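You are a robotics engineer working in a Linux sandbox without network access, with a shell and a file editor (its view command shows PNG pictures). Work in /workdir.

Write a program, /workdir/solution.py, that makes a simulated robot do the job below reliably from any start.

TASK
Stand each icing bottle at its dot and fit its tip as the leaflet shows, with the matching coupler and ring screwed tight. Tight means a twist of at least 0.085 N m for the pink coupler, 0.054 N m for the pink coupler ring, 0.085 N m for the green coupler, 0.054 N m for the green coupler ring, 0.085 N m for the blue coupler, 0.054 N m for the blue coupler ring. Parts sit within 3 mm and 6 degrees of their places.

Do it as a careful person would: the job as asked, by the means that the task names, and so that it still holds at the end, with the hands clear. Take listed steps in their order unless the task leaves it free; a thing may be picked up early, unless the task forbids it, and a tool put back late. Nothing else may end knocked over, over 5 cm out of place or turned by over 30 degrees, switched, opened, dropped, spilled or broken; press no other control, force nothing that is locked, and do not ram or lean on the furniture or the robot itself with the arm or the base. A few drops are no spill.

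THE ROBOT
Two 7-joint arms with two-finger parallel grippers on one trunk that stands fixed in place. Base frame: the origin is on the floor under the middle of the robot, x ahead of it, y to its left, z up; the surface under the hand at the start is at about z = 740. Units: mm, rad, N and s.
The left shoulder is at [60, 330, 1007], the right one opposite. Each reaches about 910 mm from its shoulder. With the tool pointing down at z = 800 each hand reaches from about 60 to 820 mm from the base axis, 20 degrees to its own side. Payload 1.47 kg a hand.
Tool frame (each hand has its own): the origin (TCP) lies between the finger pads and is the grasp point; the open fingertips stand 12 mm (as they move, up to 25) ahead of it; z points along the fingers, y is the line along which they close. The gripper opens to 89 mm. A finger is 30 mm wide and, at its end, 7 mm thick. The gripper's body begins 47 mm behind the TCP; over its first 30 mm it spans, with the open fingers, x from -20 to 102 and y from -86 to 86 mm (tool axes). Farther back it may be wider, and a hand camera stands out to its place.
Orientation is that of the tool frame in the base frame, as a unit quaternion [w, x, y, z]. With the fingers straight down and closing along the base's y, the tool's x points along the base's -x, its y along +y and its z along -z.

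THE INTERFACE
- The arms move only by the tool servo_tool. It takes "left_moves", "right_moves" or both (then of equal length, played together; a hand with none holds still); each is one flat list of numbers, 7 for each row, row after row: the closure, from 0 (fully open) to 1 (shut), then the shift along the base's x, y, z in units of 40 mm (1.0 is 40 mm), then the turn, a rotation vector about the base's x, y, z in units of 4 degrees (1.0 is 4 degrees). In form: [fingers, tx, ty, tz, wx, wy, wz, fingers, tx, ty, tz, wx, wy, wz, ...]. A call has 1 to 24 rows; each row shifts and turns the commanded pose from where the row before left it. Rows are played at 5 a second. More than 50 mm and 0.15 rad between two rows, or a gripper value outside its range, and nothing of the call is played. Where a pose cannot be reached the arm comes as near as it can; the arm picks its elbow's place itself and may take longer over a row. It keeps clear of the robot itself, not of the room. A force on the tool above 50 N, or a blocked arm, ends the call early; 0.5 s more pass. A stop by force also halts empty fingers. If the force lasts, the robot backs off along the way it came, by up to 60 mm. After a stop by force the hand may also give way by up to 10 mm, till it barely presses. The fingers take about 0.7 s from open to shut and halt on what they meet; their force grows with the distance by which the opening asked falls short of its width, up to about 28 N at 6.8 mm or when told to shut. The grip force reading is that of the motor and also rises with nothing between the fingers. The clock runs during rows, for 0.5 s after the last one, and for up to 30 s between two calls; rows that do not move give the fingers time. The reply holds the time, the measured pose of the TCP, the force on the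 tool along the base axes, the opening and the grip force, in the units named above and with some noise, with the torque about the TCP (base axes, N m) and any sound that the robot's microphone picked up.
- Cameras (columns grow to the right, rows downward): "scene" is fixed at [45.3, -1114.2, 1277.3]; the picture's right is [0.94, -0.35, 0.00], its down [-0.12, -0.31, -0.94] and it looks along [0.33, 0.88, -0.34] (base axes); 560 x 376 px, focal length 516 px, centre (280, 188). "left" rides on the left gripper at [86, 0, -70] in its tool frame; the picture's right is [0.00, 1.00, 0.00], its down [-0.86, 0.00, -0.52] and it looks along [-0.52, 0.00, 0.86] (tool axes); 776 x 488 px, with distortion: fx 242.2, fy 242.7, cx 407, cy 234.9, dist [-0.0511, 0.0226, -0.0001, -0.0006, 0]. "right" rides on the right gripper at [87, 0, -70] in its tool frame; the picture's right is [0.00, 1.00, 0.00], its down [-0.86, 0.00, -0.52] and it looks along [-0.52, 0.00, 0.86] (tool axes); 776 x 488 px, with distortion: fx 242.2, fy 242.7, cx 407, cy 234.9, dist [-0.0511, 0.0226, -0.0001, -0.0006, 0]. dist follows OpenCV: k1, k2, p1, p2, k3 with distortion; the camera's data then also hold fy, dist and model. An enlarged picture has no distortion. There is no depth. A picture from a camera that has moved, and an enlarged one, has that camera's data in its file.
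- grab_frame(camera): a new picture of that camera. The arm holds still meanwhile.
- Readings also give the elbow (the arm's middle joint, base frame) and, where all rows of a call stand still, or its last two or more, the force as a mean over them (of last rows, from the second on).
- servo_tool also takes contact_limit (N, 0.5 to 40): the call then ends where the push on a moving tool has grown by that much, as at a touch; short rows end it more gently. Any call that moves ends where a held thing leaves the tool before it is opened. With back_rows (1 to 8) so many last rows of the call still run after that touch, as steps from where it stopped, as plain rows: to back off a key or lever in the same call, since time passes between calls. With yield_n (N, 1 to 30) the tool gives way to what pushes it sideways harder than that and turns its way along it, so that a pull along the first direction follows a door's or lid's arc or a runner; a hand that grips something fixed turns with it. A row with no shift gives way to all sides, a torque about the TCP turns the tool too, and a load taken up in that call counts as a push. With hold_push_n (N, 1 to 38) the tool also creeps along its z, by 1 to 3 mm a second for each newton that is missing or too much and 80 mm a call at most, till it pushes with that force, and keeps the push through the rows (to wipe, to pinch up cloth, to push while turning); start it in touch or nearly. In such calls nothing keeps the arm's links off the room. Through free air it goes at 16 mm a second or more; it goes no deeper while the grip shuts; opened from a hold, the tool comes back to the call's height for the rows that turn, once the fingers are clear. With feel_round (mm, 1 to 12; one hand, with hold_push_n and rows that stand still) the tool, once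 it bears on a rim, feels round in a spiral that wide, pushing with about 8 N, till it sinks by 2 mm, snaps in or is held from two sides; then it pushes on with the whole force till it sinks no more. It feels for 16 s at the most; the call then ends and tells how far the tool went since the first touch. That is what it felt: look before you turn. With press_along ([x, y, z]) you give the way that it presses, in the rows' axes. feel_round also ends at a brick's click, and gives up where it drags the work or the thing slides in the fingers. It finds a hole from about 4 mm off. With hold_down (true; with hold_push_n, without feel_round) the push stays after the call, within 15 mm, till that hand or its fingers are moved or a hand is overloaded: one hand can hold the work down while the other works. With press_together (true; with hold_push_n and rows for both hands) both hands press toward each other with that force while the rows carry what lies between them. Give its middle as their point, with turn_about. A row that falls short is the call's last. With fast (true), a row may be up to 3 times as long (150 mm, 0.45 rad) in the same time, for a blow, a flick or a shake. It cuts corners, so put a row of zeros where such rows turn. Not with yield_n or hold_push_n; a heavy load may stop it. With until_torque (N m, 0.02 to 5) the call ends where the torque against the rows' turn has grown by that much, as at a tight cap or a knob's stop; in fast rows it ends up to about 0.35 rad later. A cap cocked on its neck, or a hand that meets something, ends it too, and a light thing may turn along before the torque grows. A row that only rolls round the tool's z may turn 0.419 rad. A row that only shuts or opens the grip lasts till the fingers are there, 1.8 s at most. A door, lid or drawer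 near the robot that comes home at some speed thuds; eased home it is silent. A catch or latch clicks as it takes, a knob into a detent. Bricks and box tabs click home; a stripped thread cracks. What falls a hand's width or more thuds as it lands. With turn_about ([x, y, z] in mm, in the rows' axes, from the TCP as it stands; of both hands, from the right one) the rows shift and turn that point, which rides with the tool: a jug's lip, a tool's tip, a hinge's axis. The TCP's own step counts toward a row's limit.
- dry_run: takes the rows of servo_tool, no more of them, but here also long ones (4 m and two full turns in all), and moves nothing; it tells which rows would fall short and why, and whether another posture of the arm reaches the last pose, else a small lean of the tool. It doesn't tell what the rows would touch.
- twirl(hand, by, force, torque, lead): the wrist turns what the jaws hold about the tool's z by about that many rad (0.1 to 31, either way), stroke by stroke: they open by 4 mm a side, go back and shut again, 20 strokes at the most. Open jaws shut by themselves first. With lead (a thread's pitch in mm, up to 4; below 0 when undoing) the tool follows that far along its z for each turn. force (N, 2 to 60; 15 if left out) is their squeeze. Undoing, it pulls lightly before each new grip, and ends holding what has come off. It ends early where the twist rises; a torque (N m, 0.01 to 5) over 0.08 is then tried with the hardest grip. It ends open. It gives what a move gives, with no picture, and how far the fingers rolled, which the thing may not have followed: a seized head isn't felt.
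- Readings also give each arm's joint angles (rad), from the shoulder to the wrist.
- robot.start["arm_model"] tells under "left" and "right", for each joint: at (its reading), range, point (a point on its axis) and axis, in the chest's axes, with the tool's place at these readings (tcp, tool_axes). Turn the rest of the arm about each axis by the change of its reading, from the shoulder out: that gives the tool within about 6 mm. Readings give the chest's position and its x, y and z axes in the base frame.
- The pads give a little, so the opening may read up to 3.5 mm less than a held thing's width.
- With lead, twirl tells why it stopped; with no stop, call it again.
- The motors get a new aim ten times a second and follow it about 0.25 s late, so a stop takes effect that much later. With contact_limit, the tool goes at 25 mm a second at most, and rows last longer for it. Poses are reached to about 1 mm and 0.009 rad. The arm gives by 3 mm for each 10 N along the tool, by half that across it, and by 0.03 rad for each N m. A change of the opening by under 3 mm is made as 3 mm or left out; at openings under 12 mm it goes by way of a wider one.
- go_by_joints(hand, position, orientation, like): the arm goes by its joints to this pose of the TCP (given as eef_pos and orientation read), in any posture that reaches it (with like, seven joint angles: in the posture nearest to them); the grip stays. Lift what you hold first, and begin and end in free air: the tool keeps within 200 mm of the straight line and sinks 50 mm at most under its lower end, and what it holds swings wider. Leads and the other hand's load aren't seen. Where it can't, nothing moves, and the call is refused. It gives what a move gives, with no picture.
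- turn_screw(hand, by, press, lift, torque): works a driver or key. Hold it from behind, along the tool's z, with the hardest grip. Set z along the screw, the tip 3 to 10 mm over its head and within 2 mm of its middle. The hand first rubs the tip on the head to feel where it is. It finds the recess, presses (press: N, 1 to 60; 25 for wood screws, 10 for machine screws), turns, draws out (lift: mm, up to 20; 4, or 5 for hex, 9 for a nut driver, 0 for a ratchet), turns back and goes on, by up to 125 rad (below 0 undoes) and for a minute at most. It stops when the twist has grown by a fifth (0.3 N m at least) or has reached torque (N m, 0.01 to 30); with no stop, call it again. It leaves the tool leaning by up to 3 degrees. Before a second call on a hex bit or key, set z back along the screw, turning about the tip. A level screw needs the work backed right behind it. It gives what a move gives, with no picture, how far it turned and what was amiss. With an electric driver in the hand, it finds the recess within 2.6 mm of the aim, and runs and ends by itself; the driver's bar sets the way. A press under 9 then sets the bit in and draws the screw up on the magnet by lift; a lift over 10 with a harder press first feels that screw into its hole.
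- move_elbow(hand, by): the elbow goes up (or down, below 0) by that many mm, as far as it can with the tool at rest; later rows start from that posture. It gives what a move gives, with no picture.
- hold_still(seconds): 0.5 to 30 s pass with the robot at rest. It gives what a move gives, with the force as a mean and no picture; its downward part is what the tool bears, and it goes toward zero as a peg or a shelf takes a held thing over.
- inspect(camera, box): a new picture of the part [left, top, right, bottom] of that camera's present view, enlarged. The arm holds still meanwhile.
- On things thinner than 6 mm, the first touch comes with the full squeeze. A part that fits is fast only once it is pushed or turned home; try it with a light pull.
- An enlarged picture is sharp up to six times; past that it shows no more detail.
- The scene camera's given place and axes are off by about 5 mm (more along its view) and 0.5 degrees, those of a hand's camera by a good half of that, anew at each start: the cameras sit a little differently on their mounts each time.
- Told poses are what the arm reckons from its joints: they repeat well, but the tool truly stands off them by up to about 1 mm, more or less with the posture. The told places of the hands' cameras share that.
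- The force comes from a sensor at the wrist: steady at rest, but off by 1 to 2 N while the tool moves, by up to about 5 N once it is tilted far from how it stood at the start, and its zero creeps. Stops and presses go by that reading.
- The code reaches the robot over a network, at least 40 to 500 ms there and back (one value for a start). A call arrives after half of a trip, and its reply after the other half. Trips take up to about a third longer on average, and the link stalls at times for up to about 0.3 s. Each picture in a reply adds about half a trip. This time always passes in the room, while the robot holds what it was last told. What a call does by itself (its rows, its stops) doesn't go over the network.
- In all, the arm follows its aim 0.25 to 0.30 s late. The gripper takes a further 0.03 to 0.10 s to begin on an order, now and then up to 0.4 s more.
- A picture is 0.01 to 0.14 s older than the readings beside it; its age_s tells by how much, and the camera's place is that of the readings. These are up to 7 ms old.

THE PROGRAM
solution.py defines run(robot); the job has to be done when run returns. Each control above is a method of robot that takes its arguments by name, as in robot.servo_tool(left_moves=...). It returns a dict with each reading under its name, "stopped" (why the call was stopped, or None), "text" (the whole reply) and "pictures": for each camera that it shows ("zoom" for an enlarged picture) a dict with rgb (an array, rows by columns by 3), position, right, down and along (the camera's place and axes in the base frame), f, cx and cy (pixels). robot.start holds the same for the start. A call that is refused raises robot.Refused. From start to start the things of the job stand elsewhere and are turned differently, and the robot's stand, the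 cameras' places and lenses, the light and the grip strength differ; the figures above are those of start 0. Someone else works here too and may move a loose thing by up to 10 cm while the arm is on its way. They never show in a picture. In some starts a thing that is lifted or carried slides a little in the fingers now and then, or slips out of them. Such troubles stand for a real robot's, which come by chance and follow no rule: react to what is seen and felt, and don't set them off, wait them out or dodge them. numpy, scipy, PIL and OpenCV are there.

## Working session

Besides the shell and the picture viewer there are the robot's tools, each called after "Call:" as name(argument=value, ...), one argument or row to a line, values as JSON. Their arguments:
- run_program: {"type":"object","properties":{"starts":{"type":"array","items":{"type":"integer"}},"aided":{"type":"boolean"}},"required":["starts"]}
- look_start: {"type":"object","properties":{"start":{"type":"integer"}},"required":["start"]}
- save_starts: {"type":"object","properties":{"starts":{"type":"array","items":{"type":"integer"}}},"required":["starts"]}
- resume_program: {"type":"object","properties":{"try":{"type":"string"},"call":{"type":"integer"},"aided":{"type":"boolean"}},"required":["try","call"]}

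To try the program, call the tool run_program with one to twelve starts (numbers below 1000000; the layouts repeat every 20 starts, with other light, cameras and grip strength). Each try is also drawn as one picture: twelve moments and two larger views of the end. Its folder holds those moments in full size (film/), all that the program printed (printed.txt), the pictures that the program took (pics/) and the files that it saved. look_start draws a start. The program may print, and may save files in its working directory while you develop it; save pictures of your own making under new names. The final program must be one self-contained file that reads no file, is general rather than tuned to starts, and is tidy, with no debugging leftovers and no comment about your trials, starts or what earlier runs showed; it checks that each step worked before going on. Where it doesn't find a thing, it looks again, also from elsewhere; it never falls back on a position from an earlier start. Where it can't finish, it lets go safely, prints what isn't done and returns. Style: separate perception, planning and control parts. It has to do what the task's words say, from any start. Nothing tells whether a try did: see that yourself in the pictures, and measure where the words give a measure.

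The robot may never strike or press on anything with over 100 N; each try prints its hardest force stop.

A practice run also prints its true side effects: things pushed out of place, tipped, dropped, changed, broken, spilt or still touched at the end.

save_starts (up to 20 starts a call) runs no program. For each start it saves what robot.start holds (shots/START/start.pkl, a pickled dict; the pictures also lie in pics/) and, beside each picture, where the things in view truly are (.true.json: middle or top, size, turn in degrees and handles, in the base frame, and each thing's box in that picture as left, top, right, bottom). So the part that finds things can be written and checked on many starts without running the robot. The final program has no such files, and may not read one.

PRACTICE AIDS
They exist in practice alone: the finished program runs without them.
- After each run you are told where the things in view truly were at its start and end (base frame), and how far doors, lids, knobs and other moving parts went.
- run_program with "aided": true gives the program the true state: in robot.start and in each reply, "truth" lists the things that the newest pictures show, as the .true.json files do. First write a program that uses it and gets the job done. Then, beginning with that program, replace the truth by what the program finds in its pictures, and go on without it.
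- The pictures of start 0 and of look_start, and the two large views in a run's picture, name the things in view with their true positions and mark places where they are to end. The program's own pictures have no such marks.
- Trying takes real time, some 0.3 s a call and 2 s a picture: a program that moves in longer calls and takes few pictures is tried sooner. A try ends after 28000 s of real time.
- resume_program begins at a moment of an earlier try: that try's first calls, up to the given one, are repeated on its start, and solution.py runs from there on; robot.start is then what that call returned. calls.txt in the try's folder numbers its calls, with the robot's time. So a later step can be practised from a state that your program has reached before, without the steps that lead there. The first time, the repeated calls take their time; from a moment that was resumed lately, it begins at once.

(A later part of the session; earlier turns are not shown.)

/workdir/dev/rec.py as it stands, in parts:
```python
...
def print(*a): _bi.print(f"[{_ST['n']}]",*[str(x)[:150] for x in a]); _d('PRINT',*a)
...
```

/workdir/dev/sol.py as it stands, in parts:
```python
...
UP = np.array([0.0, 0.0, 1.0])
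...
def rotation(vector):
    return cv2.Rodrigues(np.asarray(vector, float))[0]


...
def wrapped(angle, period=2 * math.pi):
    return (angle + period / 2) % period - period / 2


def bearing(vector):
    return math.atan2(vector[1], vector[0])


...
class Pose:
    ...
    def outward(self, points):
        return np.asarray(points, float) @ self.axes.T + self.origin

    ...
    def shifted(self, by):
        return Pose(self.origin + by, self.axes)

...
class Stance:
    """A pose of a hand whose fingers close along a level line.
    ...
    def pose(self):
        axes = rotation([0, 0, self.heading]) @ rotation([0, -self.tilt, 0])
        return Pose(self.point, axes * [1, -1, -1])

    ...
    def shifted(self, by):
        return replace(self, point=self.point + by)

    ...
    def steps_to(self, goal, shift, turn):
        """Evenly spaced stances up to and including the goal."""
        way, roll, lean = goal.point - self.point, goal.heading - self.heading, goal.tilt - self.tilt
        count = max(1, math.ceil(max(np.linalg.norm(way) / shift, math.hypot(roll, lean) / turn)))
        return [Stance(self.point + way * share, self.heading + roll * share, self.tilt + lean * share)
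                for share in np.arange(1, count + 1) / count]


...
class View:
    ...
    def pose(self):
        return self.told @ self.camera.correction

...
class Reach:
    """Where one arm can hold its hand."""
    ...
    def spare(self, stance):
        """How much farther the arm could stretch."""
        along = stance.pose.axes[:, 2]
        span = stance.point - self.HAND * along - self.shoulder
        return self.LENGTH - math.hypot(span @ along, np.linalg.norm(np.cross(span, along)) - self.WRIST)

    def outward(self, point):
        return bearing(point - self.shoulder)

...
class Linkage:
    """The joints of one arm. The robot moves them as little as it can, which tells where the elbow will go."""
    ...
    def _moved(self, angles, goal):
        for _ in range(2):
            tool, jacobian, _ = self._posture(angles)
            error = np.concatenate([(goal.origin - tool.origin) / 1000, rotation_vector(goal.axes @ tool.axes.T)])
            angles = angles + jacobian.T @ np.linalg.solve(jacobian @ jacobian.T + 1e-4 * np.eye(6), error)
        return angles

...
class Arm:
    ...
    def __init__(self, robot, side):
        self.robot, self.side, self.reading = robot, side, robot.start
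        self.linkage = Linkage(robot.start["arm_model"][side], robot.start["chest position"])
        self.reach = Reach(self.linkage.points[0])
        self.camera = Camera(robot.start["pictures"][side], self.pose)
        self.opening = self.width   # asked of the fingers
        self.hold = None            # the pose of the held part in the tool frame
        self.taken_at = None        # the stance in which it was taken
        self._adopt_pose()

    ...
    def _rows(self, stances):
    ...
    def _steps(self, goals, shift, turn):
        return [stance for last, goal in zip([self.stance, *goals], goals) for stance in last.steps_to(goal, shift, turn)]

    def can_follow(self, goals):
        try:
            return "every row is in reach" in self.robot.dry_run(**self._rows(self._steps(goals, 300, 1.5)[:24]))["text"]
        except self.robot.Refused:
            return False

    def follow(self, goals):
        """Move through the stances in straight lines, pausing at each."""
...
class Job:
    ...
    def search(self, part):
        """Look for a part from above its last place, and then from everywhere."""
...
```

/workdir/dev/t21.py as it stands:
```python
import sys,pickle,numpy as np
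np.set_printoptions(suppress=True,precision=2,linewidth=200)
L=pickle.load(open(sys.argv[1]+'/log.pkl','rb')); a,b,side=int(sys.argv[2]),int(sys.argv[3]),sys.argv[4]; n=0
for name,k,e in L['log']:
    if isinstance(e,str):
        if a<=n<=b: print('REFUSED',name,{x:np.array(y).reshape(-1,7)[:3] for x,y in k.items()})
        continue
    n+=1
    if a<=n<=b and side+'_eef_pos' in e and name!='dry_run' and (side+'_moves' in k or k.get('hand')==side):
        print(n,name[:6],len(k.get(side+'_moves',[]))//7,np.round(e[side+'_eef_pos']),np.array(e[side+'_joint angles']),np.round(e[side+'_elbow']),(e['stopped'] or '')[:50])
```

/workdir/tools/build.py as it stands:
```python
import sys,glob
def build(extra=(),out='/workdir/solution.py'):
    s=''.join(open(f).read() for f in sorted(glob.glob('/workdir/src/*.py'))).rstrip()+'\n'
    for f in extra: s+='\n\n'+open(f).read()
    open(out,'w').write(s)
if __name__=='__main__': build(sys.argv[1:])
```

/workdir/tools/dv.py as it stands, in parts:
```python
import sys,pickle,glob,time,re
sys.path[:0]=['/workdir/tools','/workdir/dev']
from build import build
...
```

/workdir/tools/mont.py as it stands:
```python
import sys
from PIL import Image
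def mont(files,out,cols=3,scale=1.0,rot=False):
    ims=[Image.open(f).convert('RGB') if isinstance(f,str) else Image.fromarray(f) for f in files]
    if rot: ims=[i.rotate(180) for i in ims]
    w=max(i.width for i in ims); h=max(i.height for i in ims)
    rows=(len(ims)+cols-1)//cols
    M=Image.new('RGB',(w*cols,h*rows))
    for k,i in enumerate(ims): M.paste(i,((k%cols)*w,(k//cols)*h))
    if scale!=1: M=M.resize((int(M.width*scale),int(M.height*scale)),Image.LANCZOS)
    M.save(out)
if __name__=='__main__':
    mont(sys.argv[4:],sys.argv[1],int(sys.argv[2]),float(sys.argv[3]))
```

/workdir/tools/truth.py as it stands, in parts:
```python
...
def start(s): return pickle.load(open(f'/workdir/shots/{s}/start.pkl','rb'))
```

```bash
cd /workdir && sed -n '/^\[59[0-9] /,$p' runs/019_start423/detail.txt | grep -E "match_near copper|match_near steel" | sed -E "s/ +/ /g; s/moved.*err/err/" | cut -c1-130 | head -40; sed -n '/^\[365 /,/^\[430 /p' runs/019_start423/detail.txt | grep -E "match_near steel|search" | sed -E "s/ +/ /g; s/moved.*err/err/" | cut -c1-230; grep wall runs/019_start423/detail.txt | cut -c1-50
```

```text
[590 1062s] match_near copper tip pic 186 e0.57 p0.72 s0.96 err [-0.1 0.3 0.1] tilt 0
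[597 1072s] match_near copper tip pic 187 e0.23 p0.00 s0.96 err [29. -0.4 44.4] tilt 4
[623 1124s] match_near copper tip pic 199 e0.34 p0.58 s0.43 err [154.7 461.7 3. ] tilt 102
[623 1124s] match_near copper tip pic 199 e0.33 p0.58 s0.55 err [155.1 463.7 3. ] tilt 102
[628 1135s] match_near copper tip pic 201 e0.02 p0.00 s0.97 err [ 430.7 -241.1 6.3] tilt 102
[628 1135s] match_near copper tip pic 201 e0.03 p0.00 s1.00 err [ 445. -229.1 6.4] tilt 102
[643 1162s] match_near copper tip pic 210 e0.26 p0.00 s0.94 err [-510.3 -92.3 -7.2] tilt 102
[643 1162s] match_near copper tip pic 210 e0.28 p0.00 s1.00 err [-513.4 -83.9 1.8] tilt 102
[661 1194s] match_near copper tip pic 218 e0.28 p0.59 s0.47 err [152. 461.6 4.5] tilt 102
[661 1194s] match_near copper tip pic 218 e0.33 p0.56 s0.57 err [151.8 463.3 4.5] tilt 102
[667 1203s] match_near copper tip pic 221 e0.23 p0.36 s0.94 err [-5.8 2.3 -5. ] tilt 102
[667 1203s] match_near copper tip pic 221 e0.23 p0.39 s0.93 err [-6.5 5.3 -5. ] tilt 102
[670 1207s] match_near copper tip pic 223 e0.39 p0.34 s0.54 err [-107.7 -494. 3.4] tilt 102
[670 1207s] match_near copper tip pic 223 e0.38 p0.38 s0.54 err [-107.6 -494.2 3.4] tilt 102
[685 1231s] match_near copper tip pic 229 e0.04 p0.00 s0.99 err [-251.7 -13.7 -429.9] tilt 102
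[685 1231s] match_near copper tip pic 229 e0.05 p0.00 s0.85 err [-253.4 -24.7 -450.9] tilt 102
[716 1286s] match_near copper tip pic 246 e0.25 p0.40 s0.90 err [ 3.6 -0.1 4. ] tilt 102
[716 1286s] match_near copper tip pic 246 e0.27 p0.37 s0.95 err [-0.8 -1.1 -5. ] tilt 102
[719 1292s] match_near copper tip pic 248 e0.23 p0.34 s0.93 err [-1.6 -2.5 -5. ] tilt 102
[719 1292s] match_near copper tip pic 248 e0.26 p0.36 s0.91 err [-0.2 -0. 4. ] tilt 102
[722 1296s] match_near copper tip pic 250 e0.24 p0.37 s0.93 err [-6.3 1. -5. ] tilt 102
[722 1296s] match_near copper tip pic 250 e0.24 p0.37 s0.92 err [-6.3 1.1 -5. ] tilt 102
[727 1303s] match_near copper tip pic 253 e0.21 p0.30 s0.97 err [-1.5 9.1 4. ] tilt 102
[727 1303s] match_near copper tip pic 253 e0.21 p0.38 s0.94 err [ 0.7 -4.8 -5. ] tilt 102
[743 1334s] match_near copper tip pic 262 e0.23 p0.39 s0.88 err [-10.6 8.8 -5. ] tilt 102
[743 1334s] match_near copper tip pic 262 e0.22 p0.42 s0.88 err [-10.1 7.6 -5. ] tilt 102
[747 1344s] match_near copper tip pic 264 e0.31 p0.62 s0.44 err [149.8 463. 5.3] tilt 102
[747 1344s] match_near copper tip pic 264 e0.37 p0.57 s0.25 err [153.4 458. 5.3] tilt 102
[752 1356s] match_near copper tip pic 266 e0.03 p0.00 s0.97 err [-396.2 292.9 3.4] tilt 102
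[752 1356s] match_near copper tip pic 266 e0.04 p0.00 s0.98 err [-400.8 295.8 3.4] tilt 102
[766 1379s] match_near copper tip pic 275 e0.26 p0.00 s0.94 err [-509.1 -96.3 -7. ] tilt 102
[766 1379s] match_near copper tip pic 275 e0.28 p0.00 s1.00 err [-503.6 -93. 2.1] tilt 102
[784 1412s] match_near copper tip pic 284 e0.20 p0.36 s0.91 err [1.3 0.2 4. ] tilt 102
[784 1412s] match_near copper tip pic 284 e0.28 p0.39 s0.95 err [ 5.3 -6.8 4. ] tilt 102
[787 1417s] match_near copper tip pic 286 e0.24 p0.36 s0.95 err [-6.9 4.7 -4.9] tilt 102
[787 1417s] match_near copper tip pic 286 e0.24 p0.38 s0.94 err [-7.2 4.8 -4.9] tilt 102
[790 1421s] match_near copper tip pic 288 e0.41 p0.43 s0.52 err [-102. -493.7 1.7] tilt 102
[790 1421s] match_near copper tip pic 288 e0.41 p0.44 s0.53 err [-102.2 -494.2 1.7] tilt 102
[796 1432s] match_near copper tip pic 290 e0.04 p0.00 s1.00 err [-259.3 -10.7 -441. ] tilt 102
[796 1432s] match_near copper tip pic 290 e0.05 p0.00 s0.88 err [-254.9 -13. -451.3] tilt 102
[385 714s] match_near steel tip pic 101 e0.21 p0.98 s0.77 err [-291.5 -500.9 22.9] tilt 106
[385 714s] match_near steel tip pic 101 e0.22 p0.98 s0.77 err [-290.6 -500.4 22.9] tilt 106
[388 718s] match_near steel tip pic 103 e0.15 p0.49 s0.72 err [-36.3 247.3 26.1] tilt 106
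[388 718s] match_near steel tip pic 103 e0.14 p0.49 s0.72 err [-36.2 247.3 26.1] tilt 106
[391 723s] match_near steel tip pic 105 e0.26 p0.93 s0.80 err [-372. 448.7 26.9] tilt 106
[391 723s] match_near steel tip pic 105 e0.26 p0.93 s0.80 err [-372.2 448.9 26.9] tilt 106
[396 732s] match_near steel tip pic 108 e0.20 p0.00 s1.00 err [-141. -20.4 -0.9] tilt 106
[396 732s] match_near steel tip pic 108 e0.21 p0.00 s1.00 err [-143.8 -20.4 -0.9] tilt 106
[399 736s] match_near steel tip pic 110 e0.18 p0.47 s0.76 err [-151. -195.7 24.8] tilt 106
[399 736s] match_near steel tip pic 110 e0.17 p0.51 s0.77 err [-152.1 -197.4 24.8] tilt 106
[403 747s] match_near steel tip pic 112 e0.17 p0.34 s0.72 err [-410.8 268.2 26.7] tilt 106
[403 747s] match_near steel tip pic 112 e0.20 p0.50 s1.00 err [-397.3 266.7 35.8] tilt 106
[406 751s] match_near steel tip pic 114 e0.21 p0.75 s0.77 err [-362.2 -282.8 24.3] tilt 106
[406 751s] match_near steel tip pic 114 e0.22 p0.75 s0.77 err [-362.7 -283.6 24.3] tilt 106
[413 765s] match_near steel tip pic 118 e0.26 p0.37 s0.95 err [216.7 -65.6 35.3] tilt 106
[413 765s] match_near steel tip pic 118 e0.26 p0.05 s1.00 err [218.8 -66.4 -0.7] tilt 106
[416 769s] match_near steel tip pic 120 e0.17 p0.00 s0.69 err [206.5 81.3 -1.3] tilt 106
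[416 769s] match_near steel tip pic 120 e0.20 p0.00 s1.00 err [201.5 78.9 -1.3] tilt 106
[426 786s] match_near steel tip pic 127 e0.22 p0.00 s0.81 err [-355. -116.9 33.5] tilt 106
[426 786s] match_near steel tip pic 127 e0.25 p0.00 s0.79 err [-355.3 -116.7 33.5] tilt 106
[429 792s] match_near steel tip pic 129 e0.27 p0.00 s0.93 err [ 63.5 -10.3 -1.2] tilt 106
[429 792s] match_near steel tip pic 129 e0.42 p0.00 s0.47 err [ 66.2 -11.8 -1.2] tilt 106
[429 792s] search steel tip [ 541.3 -142. 784. ] lean 100 truth {'name': 'steel round tip', 'centre': [513.0, -203.0, 783.0], 'size': [21.0, 21.0, 34.0], 'yaw': 168.0, 'tilt': 106, 'foot_top_z': [768.0, 799.0], 'call': 429} cpu 2.
[515 949s] search green ring [ 557.9 -368.3 754.8] lean 90 truth {'name': 'green coupler ring', 'centre': [558.0, -368.0, 755.0], 'size': [30.0, 30.0, 13.0], 'yaw': 65.0, 'tilt': 90, 'foot_top_z': [739.0, 771.0], 'call': 515} cpu 
[569 1033s] search green ring [ 557. -371.2 754.8] lean 90 truth {'name': 'green coupler ring', 'centre': [557.0, -371.0, 755.0], 'size': [30.0, 30.0, 13.0], 'yaw': 65.0, 'tilt': 90, 'foot_top_z': [736.0, 774.0], 'call': 569} cpu 
[623 1124s] search copper tip [660.1 105.8 748. ] lean 100 truth {'name': 'copper leaf tip', 'centre': [552.0, -369.0, 752.0], 'size': [21.0, 21.0, 34.0], 'yaw': 62.0, 'tilt': 102, 'foot_top_z': [736.0, 768.0], 'call': 623} cpu 3.
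[670 1207s] search copper tip [529.5 136.1 748. ] lean 100 truth {'name': 'copper leaf tip', 'centre': [552.0, -369.0, 752.0], 'size': [21.0, 21.0, 34.0], 'yaw': 62.0, 'tilt': 102, 'foot_top_z': [736.0, 768.0], 'call': 670} cpu 9.
[747 1344s] search copper tip [661.8 105.1 748. ] lean 100 truth {'name': 'copper leaf tip', 'centre': [552.0, -369.0, 752.0], 'size': [21.0, 21.0, 34.0], 'yaw': 62.0, 'tilt': 102, 'foot_top_z': [736.0, 768.0], 'call': 747} cpu 4.
[790 1421s] search copper tip [532.4 134.7 748. ] lean 100 truth {'name': 'copper leaf tip', 'centre': [552.0, -369.0, 752.0], 'size': [21.0, 21.0, 34.0], 'yaw': 62.0, 'tilt': 102, 'foot_top_z': [736.0, 768.0], 'call': 790} cpu 10
[833 1495s] search copper tip [532.1 133.1 748. ] lean 100 truth {'name': 'copper leaf tip', 'centre': [552.0, -369.0, 752.0], 'size': [21.0, 21.0, 34.0], 'yaw': 62.0, 'tilt': 102, 'foot_top_z': [736.0, 768.0], 'call': 833} cpu 8.
[27 41s] survey wall 530.0 pink bottle:1 green bot
```

```bash
cd /workdir && cat > dev/probe_reach.py <<'E'
import pickle
def run(robot):
    arm=Arm(robot,'right'); left=Arm(robot,'left'); r=np.random.default_rng(1); out=[]
    left.follow([Stance(np.array([360,400,1010.]),0.0)])
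    arm.follow([Stance(np.array([480,-300,980.]),0.0)])
    while len(out)<1400:
        p=np.array([r.uniform(170,650),r.uniform(-650,300),772.])
        h=arm.reach.outward(p)+r.uniform(-2.6,2.6); t=math.radians(r.choice([0,0,15,30,45,60,75,-15,-30,-45]))
        s=Stance(p,h,t)
        if arm.reach.spare(s)<8 or arm.reach.spare(s.shifted(UP*115))<8: continue
        up=s.shifted(UP*115)
        txt=robot.dry_run(**arm._rows(arm._steps([replace(up,tilt=0.0),up,s],400,1.5)))['text']
        out.append((p,h,t,txt))
    pickle.dump((out,arm.reading['right_joint angles'],robot.start['arm_model'],robot.start['chest position']),open('reach.pkl','wb'))
E
python tools/build.py dev/probe_reach.py
```

```text
(no output)
```

Call:
run_program(
  starts=[0],
  aided=true,
)

```text
start 0: the program ran to its end; ended at 405 s after 1404 calls; force stops 0; side effects: none; picture: runs/020_start0/film.png
truly, at the start (base frame, mm): icing bottle stand middle [465.0, 36.0, 758.0], turned -171.0 degrees; pink icing bottle middle [444.0, 271.0, 787.0], turned 48.0 degrees; gold star tip middle [539.0, -212.0, 757.0], turned 66.0 degrees; green icing bottle middle [502.0, 526.0, 787.0], turned 127.0 degrees; copper leaf tip middle [574.0, -85.0, 757.0], turned 49.0 degrees; blue icing bottle middle [583.0, 301.0, 787.0], turned 54.0 degrees; steel round tip middle [665.0, -212.0, 757.0], turned -40.0 degrees; pink coupler middle [471.0, 351.0, 757.0], turned -120.0 degrees; pink coupler ring middle [504.0, -145.0, 746.0], turned -36.0 degrees; green coupler middle [400.0, 350.0, 757.0], turned 53.0 degrees; green coupler ring middle [481.0, -365.0, 746.0], turned -165.0 degrees; blue coupler middle [306.0, 414.0, 757.0], turned 109.0 degrees; blue coupler ring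 middle [394.0, -121.0, 746.0], turned -103.0 degrees; icing bottle leaflet middle [768.0, 108.0, 873.0], turned -89.0 degrees
truly, at the end (base frame, mm): icing bottle stand middle [465.0, 36.0, 758.0], turned -171.0 degrees; pink icing bottle middle [444.0, 271.0, 787.0], turned 48.0 degrees; gold star tip middle [539.0, -212.0, 757.0], turned 66.0 degrees; green icing bottle middle [502.0, 526.0, 787.0], turned 127.0 degrees; copper leaf tip middle [574.0, -85.0, 757.0], turned 49.0 degrees; blue icing bottle middle [583.0, 301.0, 787.0], turned 54.0 degrees; steel round tip middle [665.0, -212.0, 757.0], turned -40.0 degrees; pink coupler middle [471.0, 351.0, 757.0], turned -120.0 degrees; pink coupler ring middle [504.0, -145.0, 746.0], turned -36.0 degrees; green coupler middle [400.0, 350.0, 757.0], turned 53.0 degrees; green coupler ring middle [481.0, -365.0, 746.0], turned -165.0 degrees; blue coupler middle [306.0, 414.0, 757.0], turned 109.0 degrees; blue coupler ring middle [394.0, -121.0, 746.0], turned -103.0 degrees; letter o type middle [452.0, -625.0, 749.0], turned -70.0 degrees; letter a type middle [382.0, -635.0, 749.0], turned -5.0 degrees
```

```bash
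cd /workdir && cat > dev/t22.py <<'E'
import sys; sys.path.insert(0,'/workdir/tools')
from dv import *
import collections
out,q0,model,chest=pickle.load(open('runs/020_start0/reach.pkl','rb'))
L=Linkage(model['right'],chest); R=Reach(L.points[0]); S=R.shoulder
def analytic(s):
    a=s.pose.axes[:,2]; span=s.point-247*a-S
    u=span-(span@a)*a; u/=np.linalg.norm(u)
    w=span-76*u; d=np.linalg.norm(w)
    el=math.asin(w[2]/d)-math.acos(np.clip((d*d+354**2-299**2)/(2*d*354),-1,1))
    loc=rotation([0,0,-bearing(w)])@a
    f=loc[0]*math.cos(el)+loc[2]*math.sin(el); n=loc[0]*math.sin(el)-loc[2]*math.cos(el)
    return d,math.atan2(loc[1],n),math.acos(f),w+S
rows=[]
for p,h,t,txt in out:
    s=Stance(p,h,t); up=s.shifted(UP*115); st=Stance(np.array([480,-300,980.]),0.0)
    path=st.steps_to(replace(up,tilt=0.),50,.2)+replace(up,tilt=0.).steps_to(up,50,.15)+up.steps_to(s,50,.2)
    q=np.array(q0); m6=9
    for x in path: q=L._moved(q,x.pose); m6=min(m6,q[5])
    why='ok' if 'every row is in reach' in txt else re.search(r'\(row \d+: ([^;(]*)',txt).group(1).strip()
    rows.append((p,wrapped(h-R.outward(p)),t,why,q,m6,analytic(s),analytic(up)))
pickle.dump(rows,open('dev/reachrows.pkl','wb'))
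print(collections.Counter(r[3] for r in rows))
E
python dev/t22.py; cat > dev/t23.py <<'E'
import pickle,numpy as np,collections,math
np.set_printoptions(suppress=True,precision=2,linewidth=200)
rows=pickle.load(open('/workdir/dev/reachrows.pkl','rb'))
A=np.array([[min(r[6][0],r[7][0]),max(abs(r[6][1]),abs(r[7][1])),min(r[6][2],r[7][2]),r[4][4],r[5],r[3]=='ok',r[2],r[1],*r[6][3],*r[0]] for r in rows])
d,q5,q6,l5,l6,ok,t,roll=A.T[:8]; ok=ok>0
for lim in (1.2,1.4,1.57):
  for l6m in (0.3,0.45):
    g=(q5<lim)&(q6>l6m); print(lim,l6m,g.sum(),'ok',ok[g].mean().round(2),'flip',((np.abs(l5)>2)|(l6<0.1))[g].mean().round(3))
g=(q5<1.4)&(q6>.45)
for lo in range(100,400,30):
    k=g&(d>=lo)&(d<lo+30); print(lo,k.sum(),ok[k].mean().round(2) if k.sum() else '',dict(collections.Counter(rows[i][3] for i in np.flatnonzero(k&~ok))))
k=g&(d>250)&~ok
print(k.sum(),(g&(d>250)).sum())
for i in np.flatnonzero(k)[:45]: print(A[i,11:13].round(),'roll %.1f t %.1f'%(roll[i],t[i]),'W',A[i,8:11].round(),rows[i][3],rows[i][4].round(1))
E
python dev/t23.py
```

```text
Counter({'ok': 1279, 'joint 2, 4 at its end': 36, "the arm would meet the robot's body": 33, 'the arm would meet the other arm': 23, 'the arm is stretched': 18, 'joint 4 at its end': 7, 'joint 7 at its end': 2, 'joint 4, 7 at its end': 1, 'joint 2, 4, 7 at its end': 1})
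1.2 0.3 1144 ok 0.93 flip 0.004
1.2 0.45 1111 ok 0.93 flip 0.002
1.4 0.3 1189 ok 0.93 flip 0.008
1.4 0.45 1154 ok 0.93 flip 0.005
1.57 0.3 1218 ok 0.93 flip 0.012
1.57 0.45 1174 ok 0.93 flip 0.007
100 25 0.76 {"the arm would meet the robot's body": 6}
130 20 0.95 {"the arm would meet the robot's body": 1}
160 35 0.97 {"the arm would meet the robot's body": 1}
190 42 0.98 {"the arm would meet the robot's body": 1}
220 51 1.0 {}
250 64 1.0 {}
280 62 1.0 {}
310 71 1.0 {}
340 66 1.0 {}
370 77 0.99 {"the arm would meet the robot's body": 1}
33 945
[267. 289.] roll 1.3 t -0.5 W [ 144.  280. 1000.] the arm would meet the other arm [ 1.3  1.1  0.3  1.  -0.7  1.4 -0.9]
[180. 135.] roll -2.3 t 0.5 W [  94.  167. 1014.] the arm would meet the other arm [ 0.9  0.7  0.7  1.7 -0.7  1.4  2.9]
[215. 265.] roll 1.3 t -0.3 W [ 145.  222. 1017.] the arm would meet the other arm [ 1.1  0.8  0.4  1.4 -0.6  1.1 -0.9]
[637. 146.] roll -2.5 t -0.3 W [557.  42. 995.] the arm is stretched [0.6 1.1 0.1 1.  0.1 0.9 2.5]
[420. 226.] roll 1.5 t -0.8 W [251. 269. 963.] the arm would meet the other arm [ 1.2  1.2  0.1  0.8 -0.8  1.5 -1. ]
[590. 203.] roll 2.5 t -0.3 W [480. 134. 995.] the arm is stretched [ 0.7  1.1  0.3  0.9 -0.5  0.9 -2.3]
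[395. 294.] roll 1.0 t 0.5 W [408. 134. 975.] the arm would meet the other arm [ 0.5  1.1  0.7  1.3 -0.1  0.7 -1.2]
[606. 177.] roll 0.8 t 0.8 W [523. -14. 926.] the arm is stretched [ 0.1  1.1  0.7  1.4  0.1  0.3 -1.2]
[227. 219.] roll -1.8 t 0.5 W [ 105.  205. 1000.] the arm would meet the other arm [ 1.2  0.8  0.4  1.5 -0.8  1.2  2.4]
[174. 291.] roll -0.2 t 0.3 W [142. 158. 991.] the arm would meet the other arm [ 1.   0.7  0.4  1.8 -0.6  0.5  0.6]
[531. 245.] roll 2.2 t -0.5 W [377. 185. 971.] the arm is stretched [ 1.   1.9  0.  -0.3 -0.5  1.4 -2. ]
[563. 246.] roll 2.4 t -0.5 W [410. 162. 962.] the arm is stretched [ 0.9  1.1  0.1  1.1 -0.7  0.7 -1.9]
[502. 237.] roll 1.8 t -0.8 W [314. 237. 950.] the arm is stretched [ 1.2  1.8  0.  -0.2 -0.8  1.5 -1.5]
[371. 289.] roll 1.1 t 0.3 W [ 365.  173. 1003.] the arm would meet the other arm [ 0.7  1.   0.5  1.3 -0.3  0.9 -1. ]
[431. 293.] roll 2.2 t -0.3 W [ 336.  218. 1000.] the arm is stretched [ 1.2  1.8  0.3 -0.3 -0.5  1.5 -2.2]
[593. 158.] roll -2.0 t -0.8 W [570. -35. 942.] the arm is stretched [ 0.7  1.9  0.5 -0.4  0.3  1.5  1.7]
[406. 281.] roll 2.2 t -0.8 W [227. 195. 937.] the arm would meet the other arm [ 1.2  0.9  0.1  1.4 -1.2  0.8 -1.2]
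[243. 220.] roll -0.7 t -0.5 W [ 326.  220. 1017.] the arm would meet the other arm [ 0.8  1.1  0.5  1.1 -0.2  1.5  0.7]
[239. -23.] roll -1.7 t 1.3 W [ 15.  55. 876.] the arm would meet the robot's body [-0.7 -1.   2.3  2.2 -0.3  1.2  2.4]
[602. 149.] roll -0.9 t 0.3 W [ 488.  107. 1000.] the arm is stretched [ 0.8  1.8  0.1 -0.3 -0.3  1.5  1. ]
[542. 218.] roll 0.8 t 0.5 W [489.  56. 966.] the arm is stretched [ 0.9  1.9  0.5 -0.5 -0.   1.4 -1. ]
[177. 211.] roll -2.3 t 0.8 W [ 59. 294. 986.] the arm would meet the other arm [ 1.4  1.2  0.4  0.9 -0.8  1.9  2.7]
[332. 185.] roll -1.2 t 1.3 W [ 91. 150. 859.] the arm would meet the other arm [ 1.4  0.9  0.1  1.7 -1.4  1.4  2.6]
[618. 165.] roll -2.5 t -0.8 W [515. -20. 921.] the arm is stretched [0.2 1.1 0.6 1.5 0.4 0.2 1.8]
[194. 290.] roll 1.1 t 0.0 W [ 178.  215. 1019.] the arm would meet the other arm [ 1.   0.9  0.5  1.5 -0.5  0.9 -0.8]
[400. 289.] roll -1.4 t 0.8 W [215. 264. 951.] the arm would meet the other arm [ 1.3  1.1 -0.   1.  -0.8  1.2  2. ]
[457. 221.] roll -1.7 t 0.5 W [331. 241. 997.] the arm would meet the other arm [ 1.1  1.2  0.1  0.8 -0.6  1.4  2.1]
[194. 266.] roll -1.9 t 0.5 W [  77.  255. 1002.] the arm would meet the other arm [ 1.3  0.9  0.4  1.3 -0.8  1.4  2.4]
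[262.  72.] roll -2.2 t 1.3 W [107. 247. 882.] the arm would meet the other arm [ 1.2  1.2  0.4  1.2 -0.9  2.1  2.8]
[504. 294.] roll 0.9 t 1.0 W [482.  65. 890.] the arm is stretched [ 0.3  1.4  0.9  1.3  0.3  0.4 -1.7]
[541. 256.] roll 0.9 t 0.8 W [511.  56. 932.] the arm is stretched [ 0.3  1.2  0.7  1.2  0.2  0.6 -1.4]
[251. 130.] roll -2.1 t 0.8 W [118. 206. 980.] the arm would meet the other arm [ 1.1  0.9  0.5  1.5 -0.8  1.6  2.8]
[172. 250.] roll 1.8 t 0.8 W [327. 184. 968.] the arm would meet the other arm [ 0.7  1.1  0.7  1.3  0.1  1.2 -2.1]
```

```bash
cd /workdir && cat > dev/t23.py <<'E'
import pickle,numpy as np,collections,math
np.set_printoptions(suppress=True,precision=0,linewidth=200)
rows=pickle.load(open('/workdir/dev/reachrows.pkl','rb'))
A=np.array([[min(r[6][0],r[7][0]),max(abs(r[6][1]),abs(r[7][1])),min(r[6][2],r[7][2]),r[4][4],r[5],r[3]=='ok',r[2],r[1],*r[6][3],*r[0],max(r[6][0],r[7][0])] for r in rows])
d,q5,q6,l5,l6,ok,t,roll=A.T[:8]; ok=ok>0
g=(q5<1.4)&(q6>.4); rad=np.hypot(A[:,8],A[:,9])
print([A[i,8:11] for i in np.flatnonzero(g) if 'body' in rows[i][3]])
for lo in range(0,330,30):
    k=g&(rad>=lo)&(rad<lo+30); print(lo,k.sum(),(k&~ok).sum())
for lo in range(600,650,8):
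    k=g&(A[:,-1]>=lo)&(A[:,-1]<lo+8); print(lo,k.sum(),sum('stretched' in rows[i][3] for i in np.flatnonzero(k)))
E
python dev/t23.py; sed -n '/^\[10[5-7] /p' runs/019_start420/detail.txt | cut -c1-200; python dev/t21.py runs/019_start420 105 108 left
```

```text
[array([ 138., -399., 1019.]), array([  99., -377., 1017.]), array([ 136., -139.,  897.]), array([  99., -333., 1019.]), array([ 173., -276., 1015.]), array([  24., -160.,  893.]), array([  -8., -308.,  909.]), array([ 128., -368., 1002.]), array([  73., -315., 1003.]), array([ 139., -272., 1003.]), array([ 162., -269.,  999.]), array([ 156., -306., 1019.]), array([ 141., -277., 1027.]), array([ 158., -331., 1019.]), array([ 135., -264., 1024.]), array([ 15.,  55., 876.]), array([ 111., -326., 1015.]), array([ 129., -405.,  980.]), array([  -3., -343.,  961.]), array([  55., -380.,  973.]), array([ 117., -351., 1019.]), array([  78., -464.,  985.]), array([  80., -431.,  983.]), array([ 125., -353., 1012.])]
0 0 0
30 2 1
60 2 0
90 9 0
120 9 0
150 18 2
180 20 2
210 30 3
240 35 4
270 59 5
300 66 12
600 16 1
608 12 1
616 20 2
624 13 2
632 13 1
640 4 0
648 0 0
[105 148s] choose blue bottle left [661.1 359.6 779.6] h51 t-15 o62 -> [284.2 171.5 790.5] h28 t75 home=False c20.3 cpu 0.0
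[107 152s] touch [661.5, 358.9, 794.9] [-0.1, 0.0, -1.0]
[107 152s] PRINT blue bottle: the fingers met something on the way down
106 servo_ 6 [661. 358. 815.] [-0.66  0.95  0.85  1.35 -0.48  1.27  1.06] [ 288.  459. 1148.] 
107 servo_ 8 [662. 359. 795.] [-0.67  0.99  0.84  1.36 -0.51  1.24  1.07] [ 292.  462. 1139.] stopped in row 6 (left hand): the force on the too
108 servo_ 3 [661. 359. 824.] [-0.67  0.95  0.86  1.34 -0.48  1.29  1.06] [ 287.  459. 1150.] 
```

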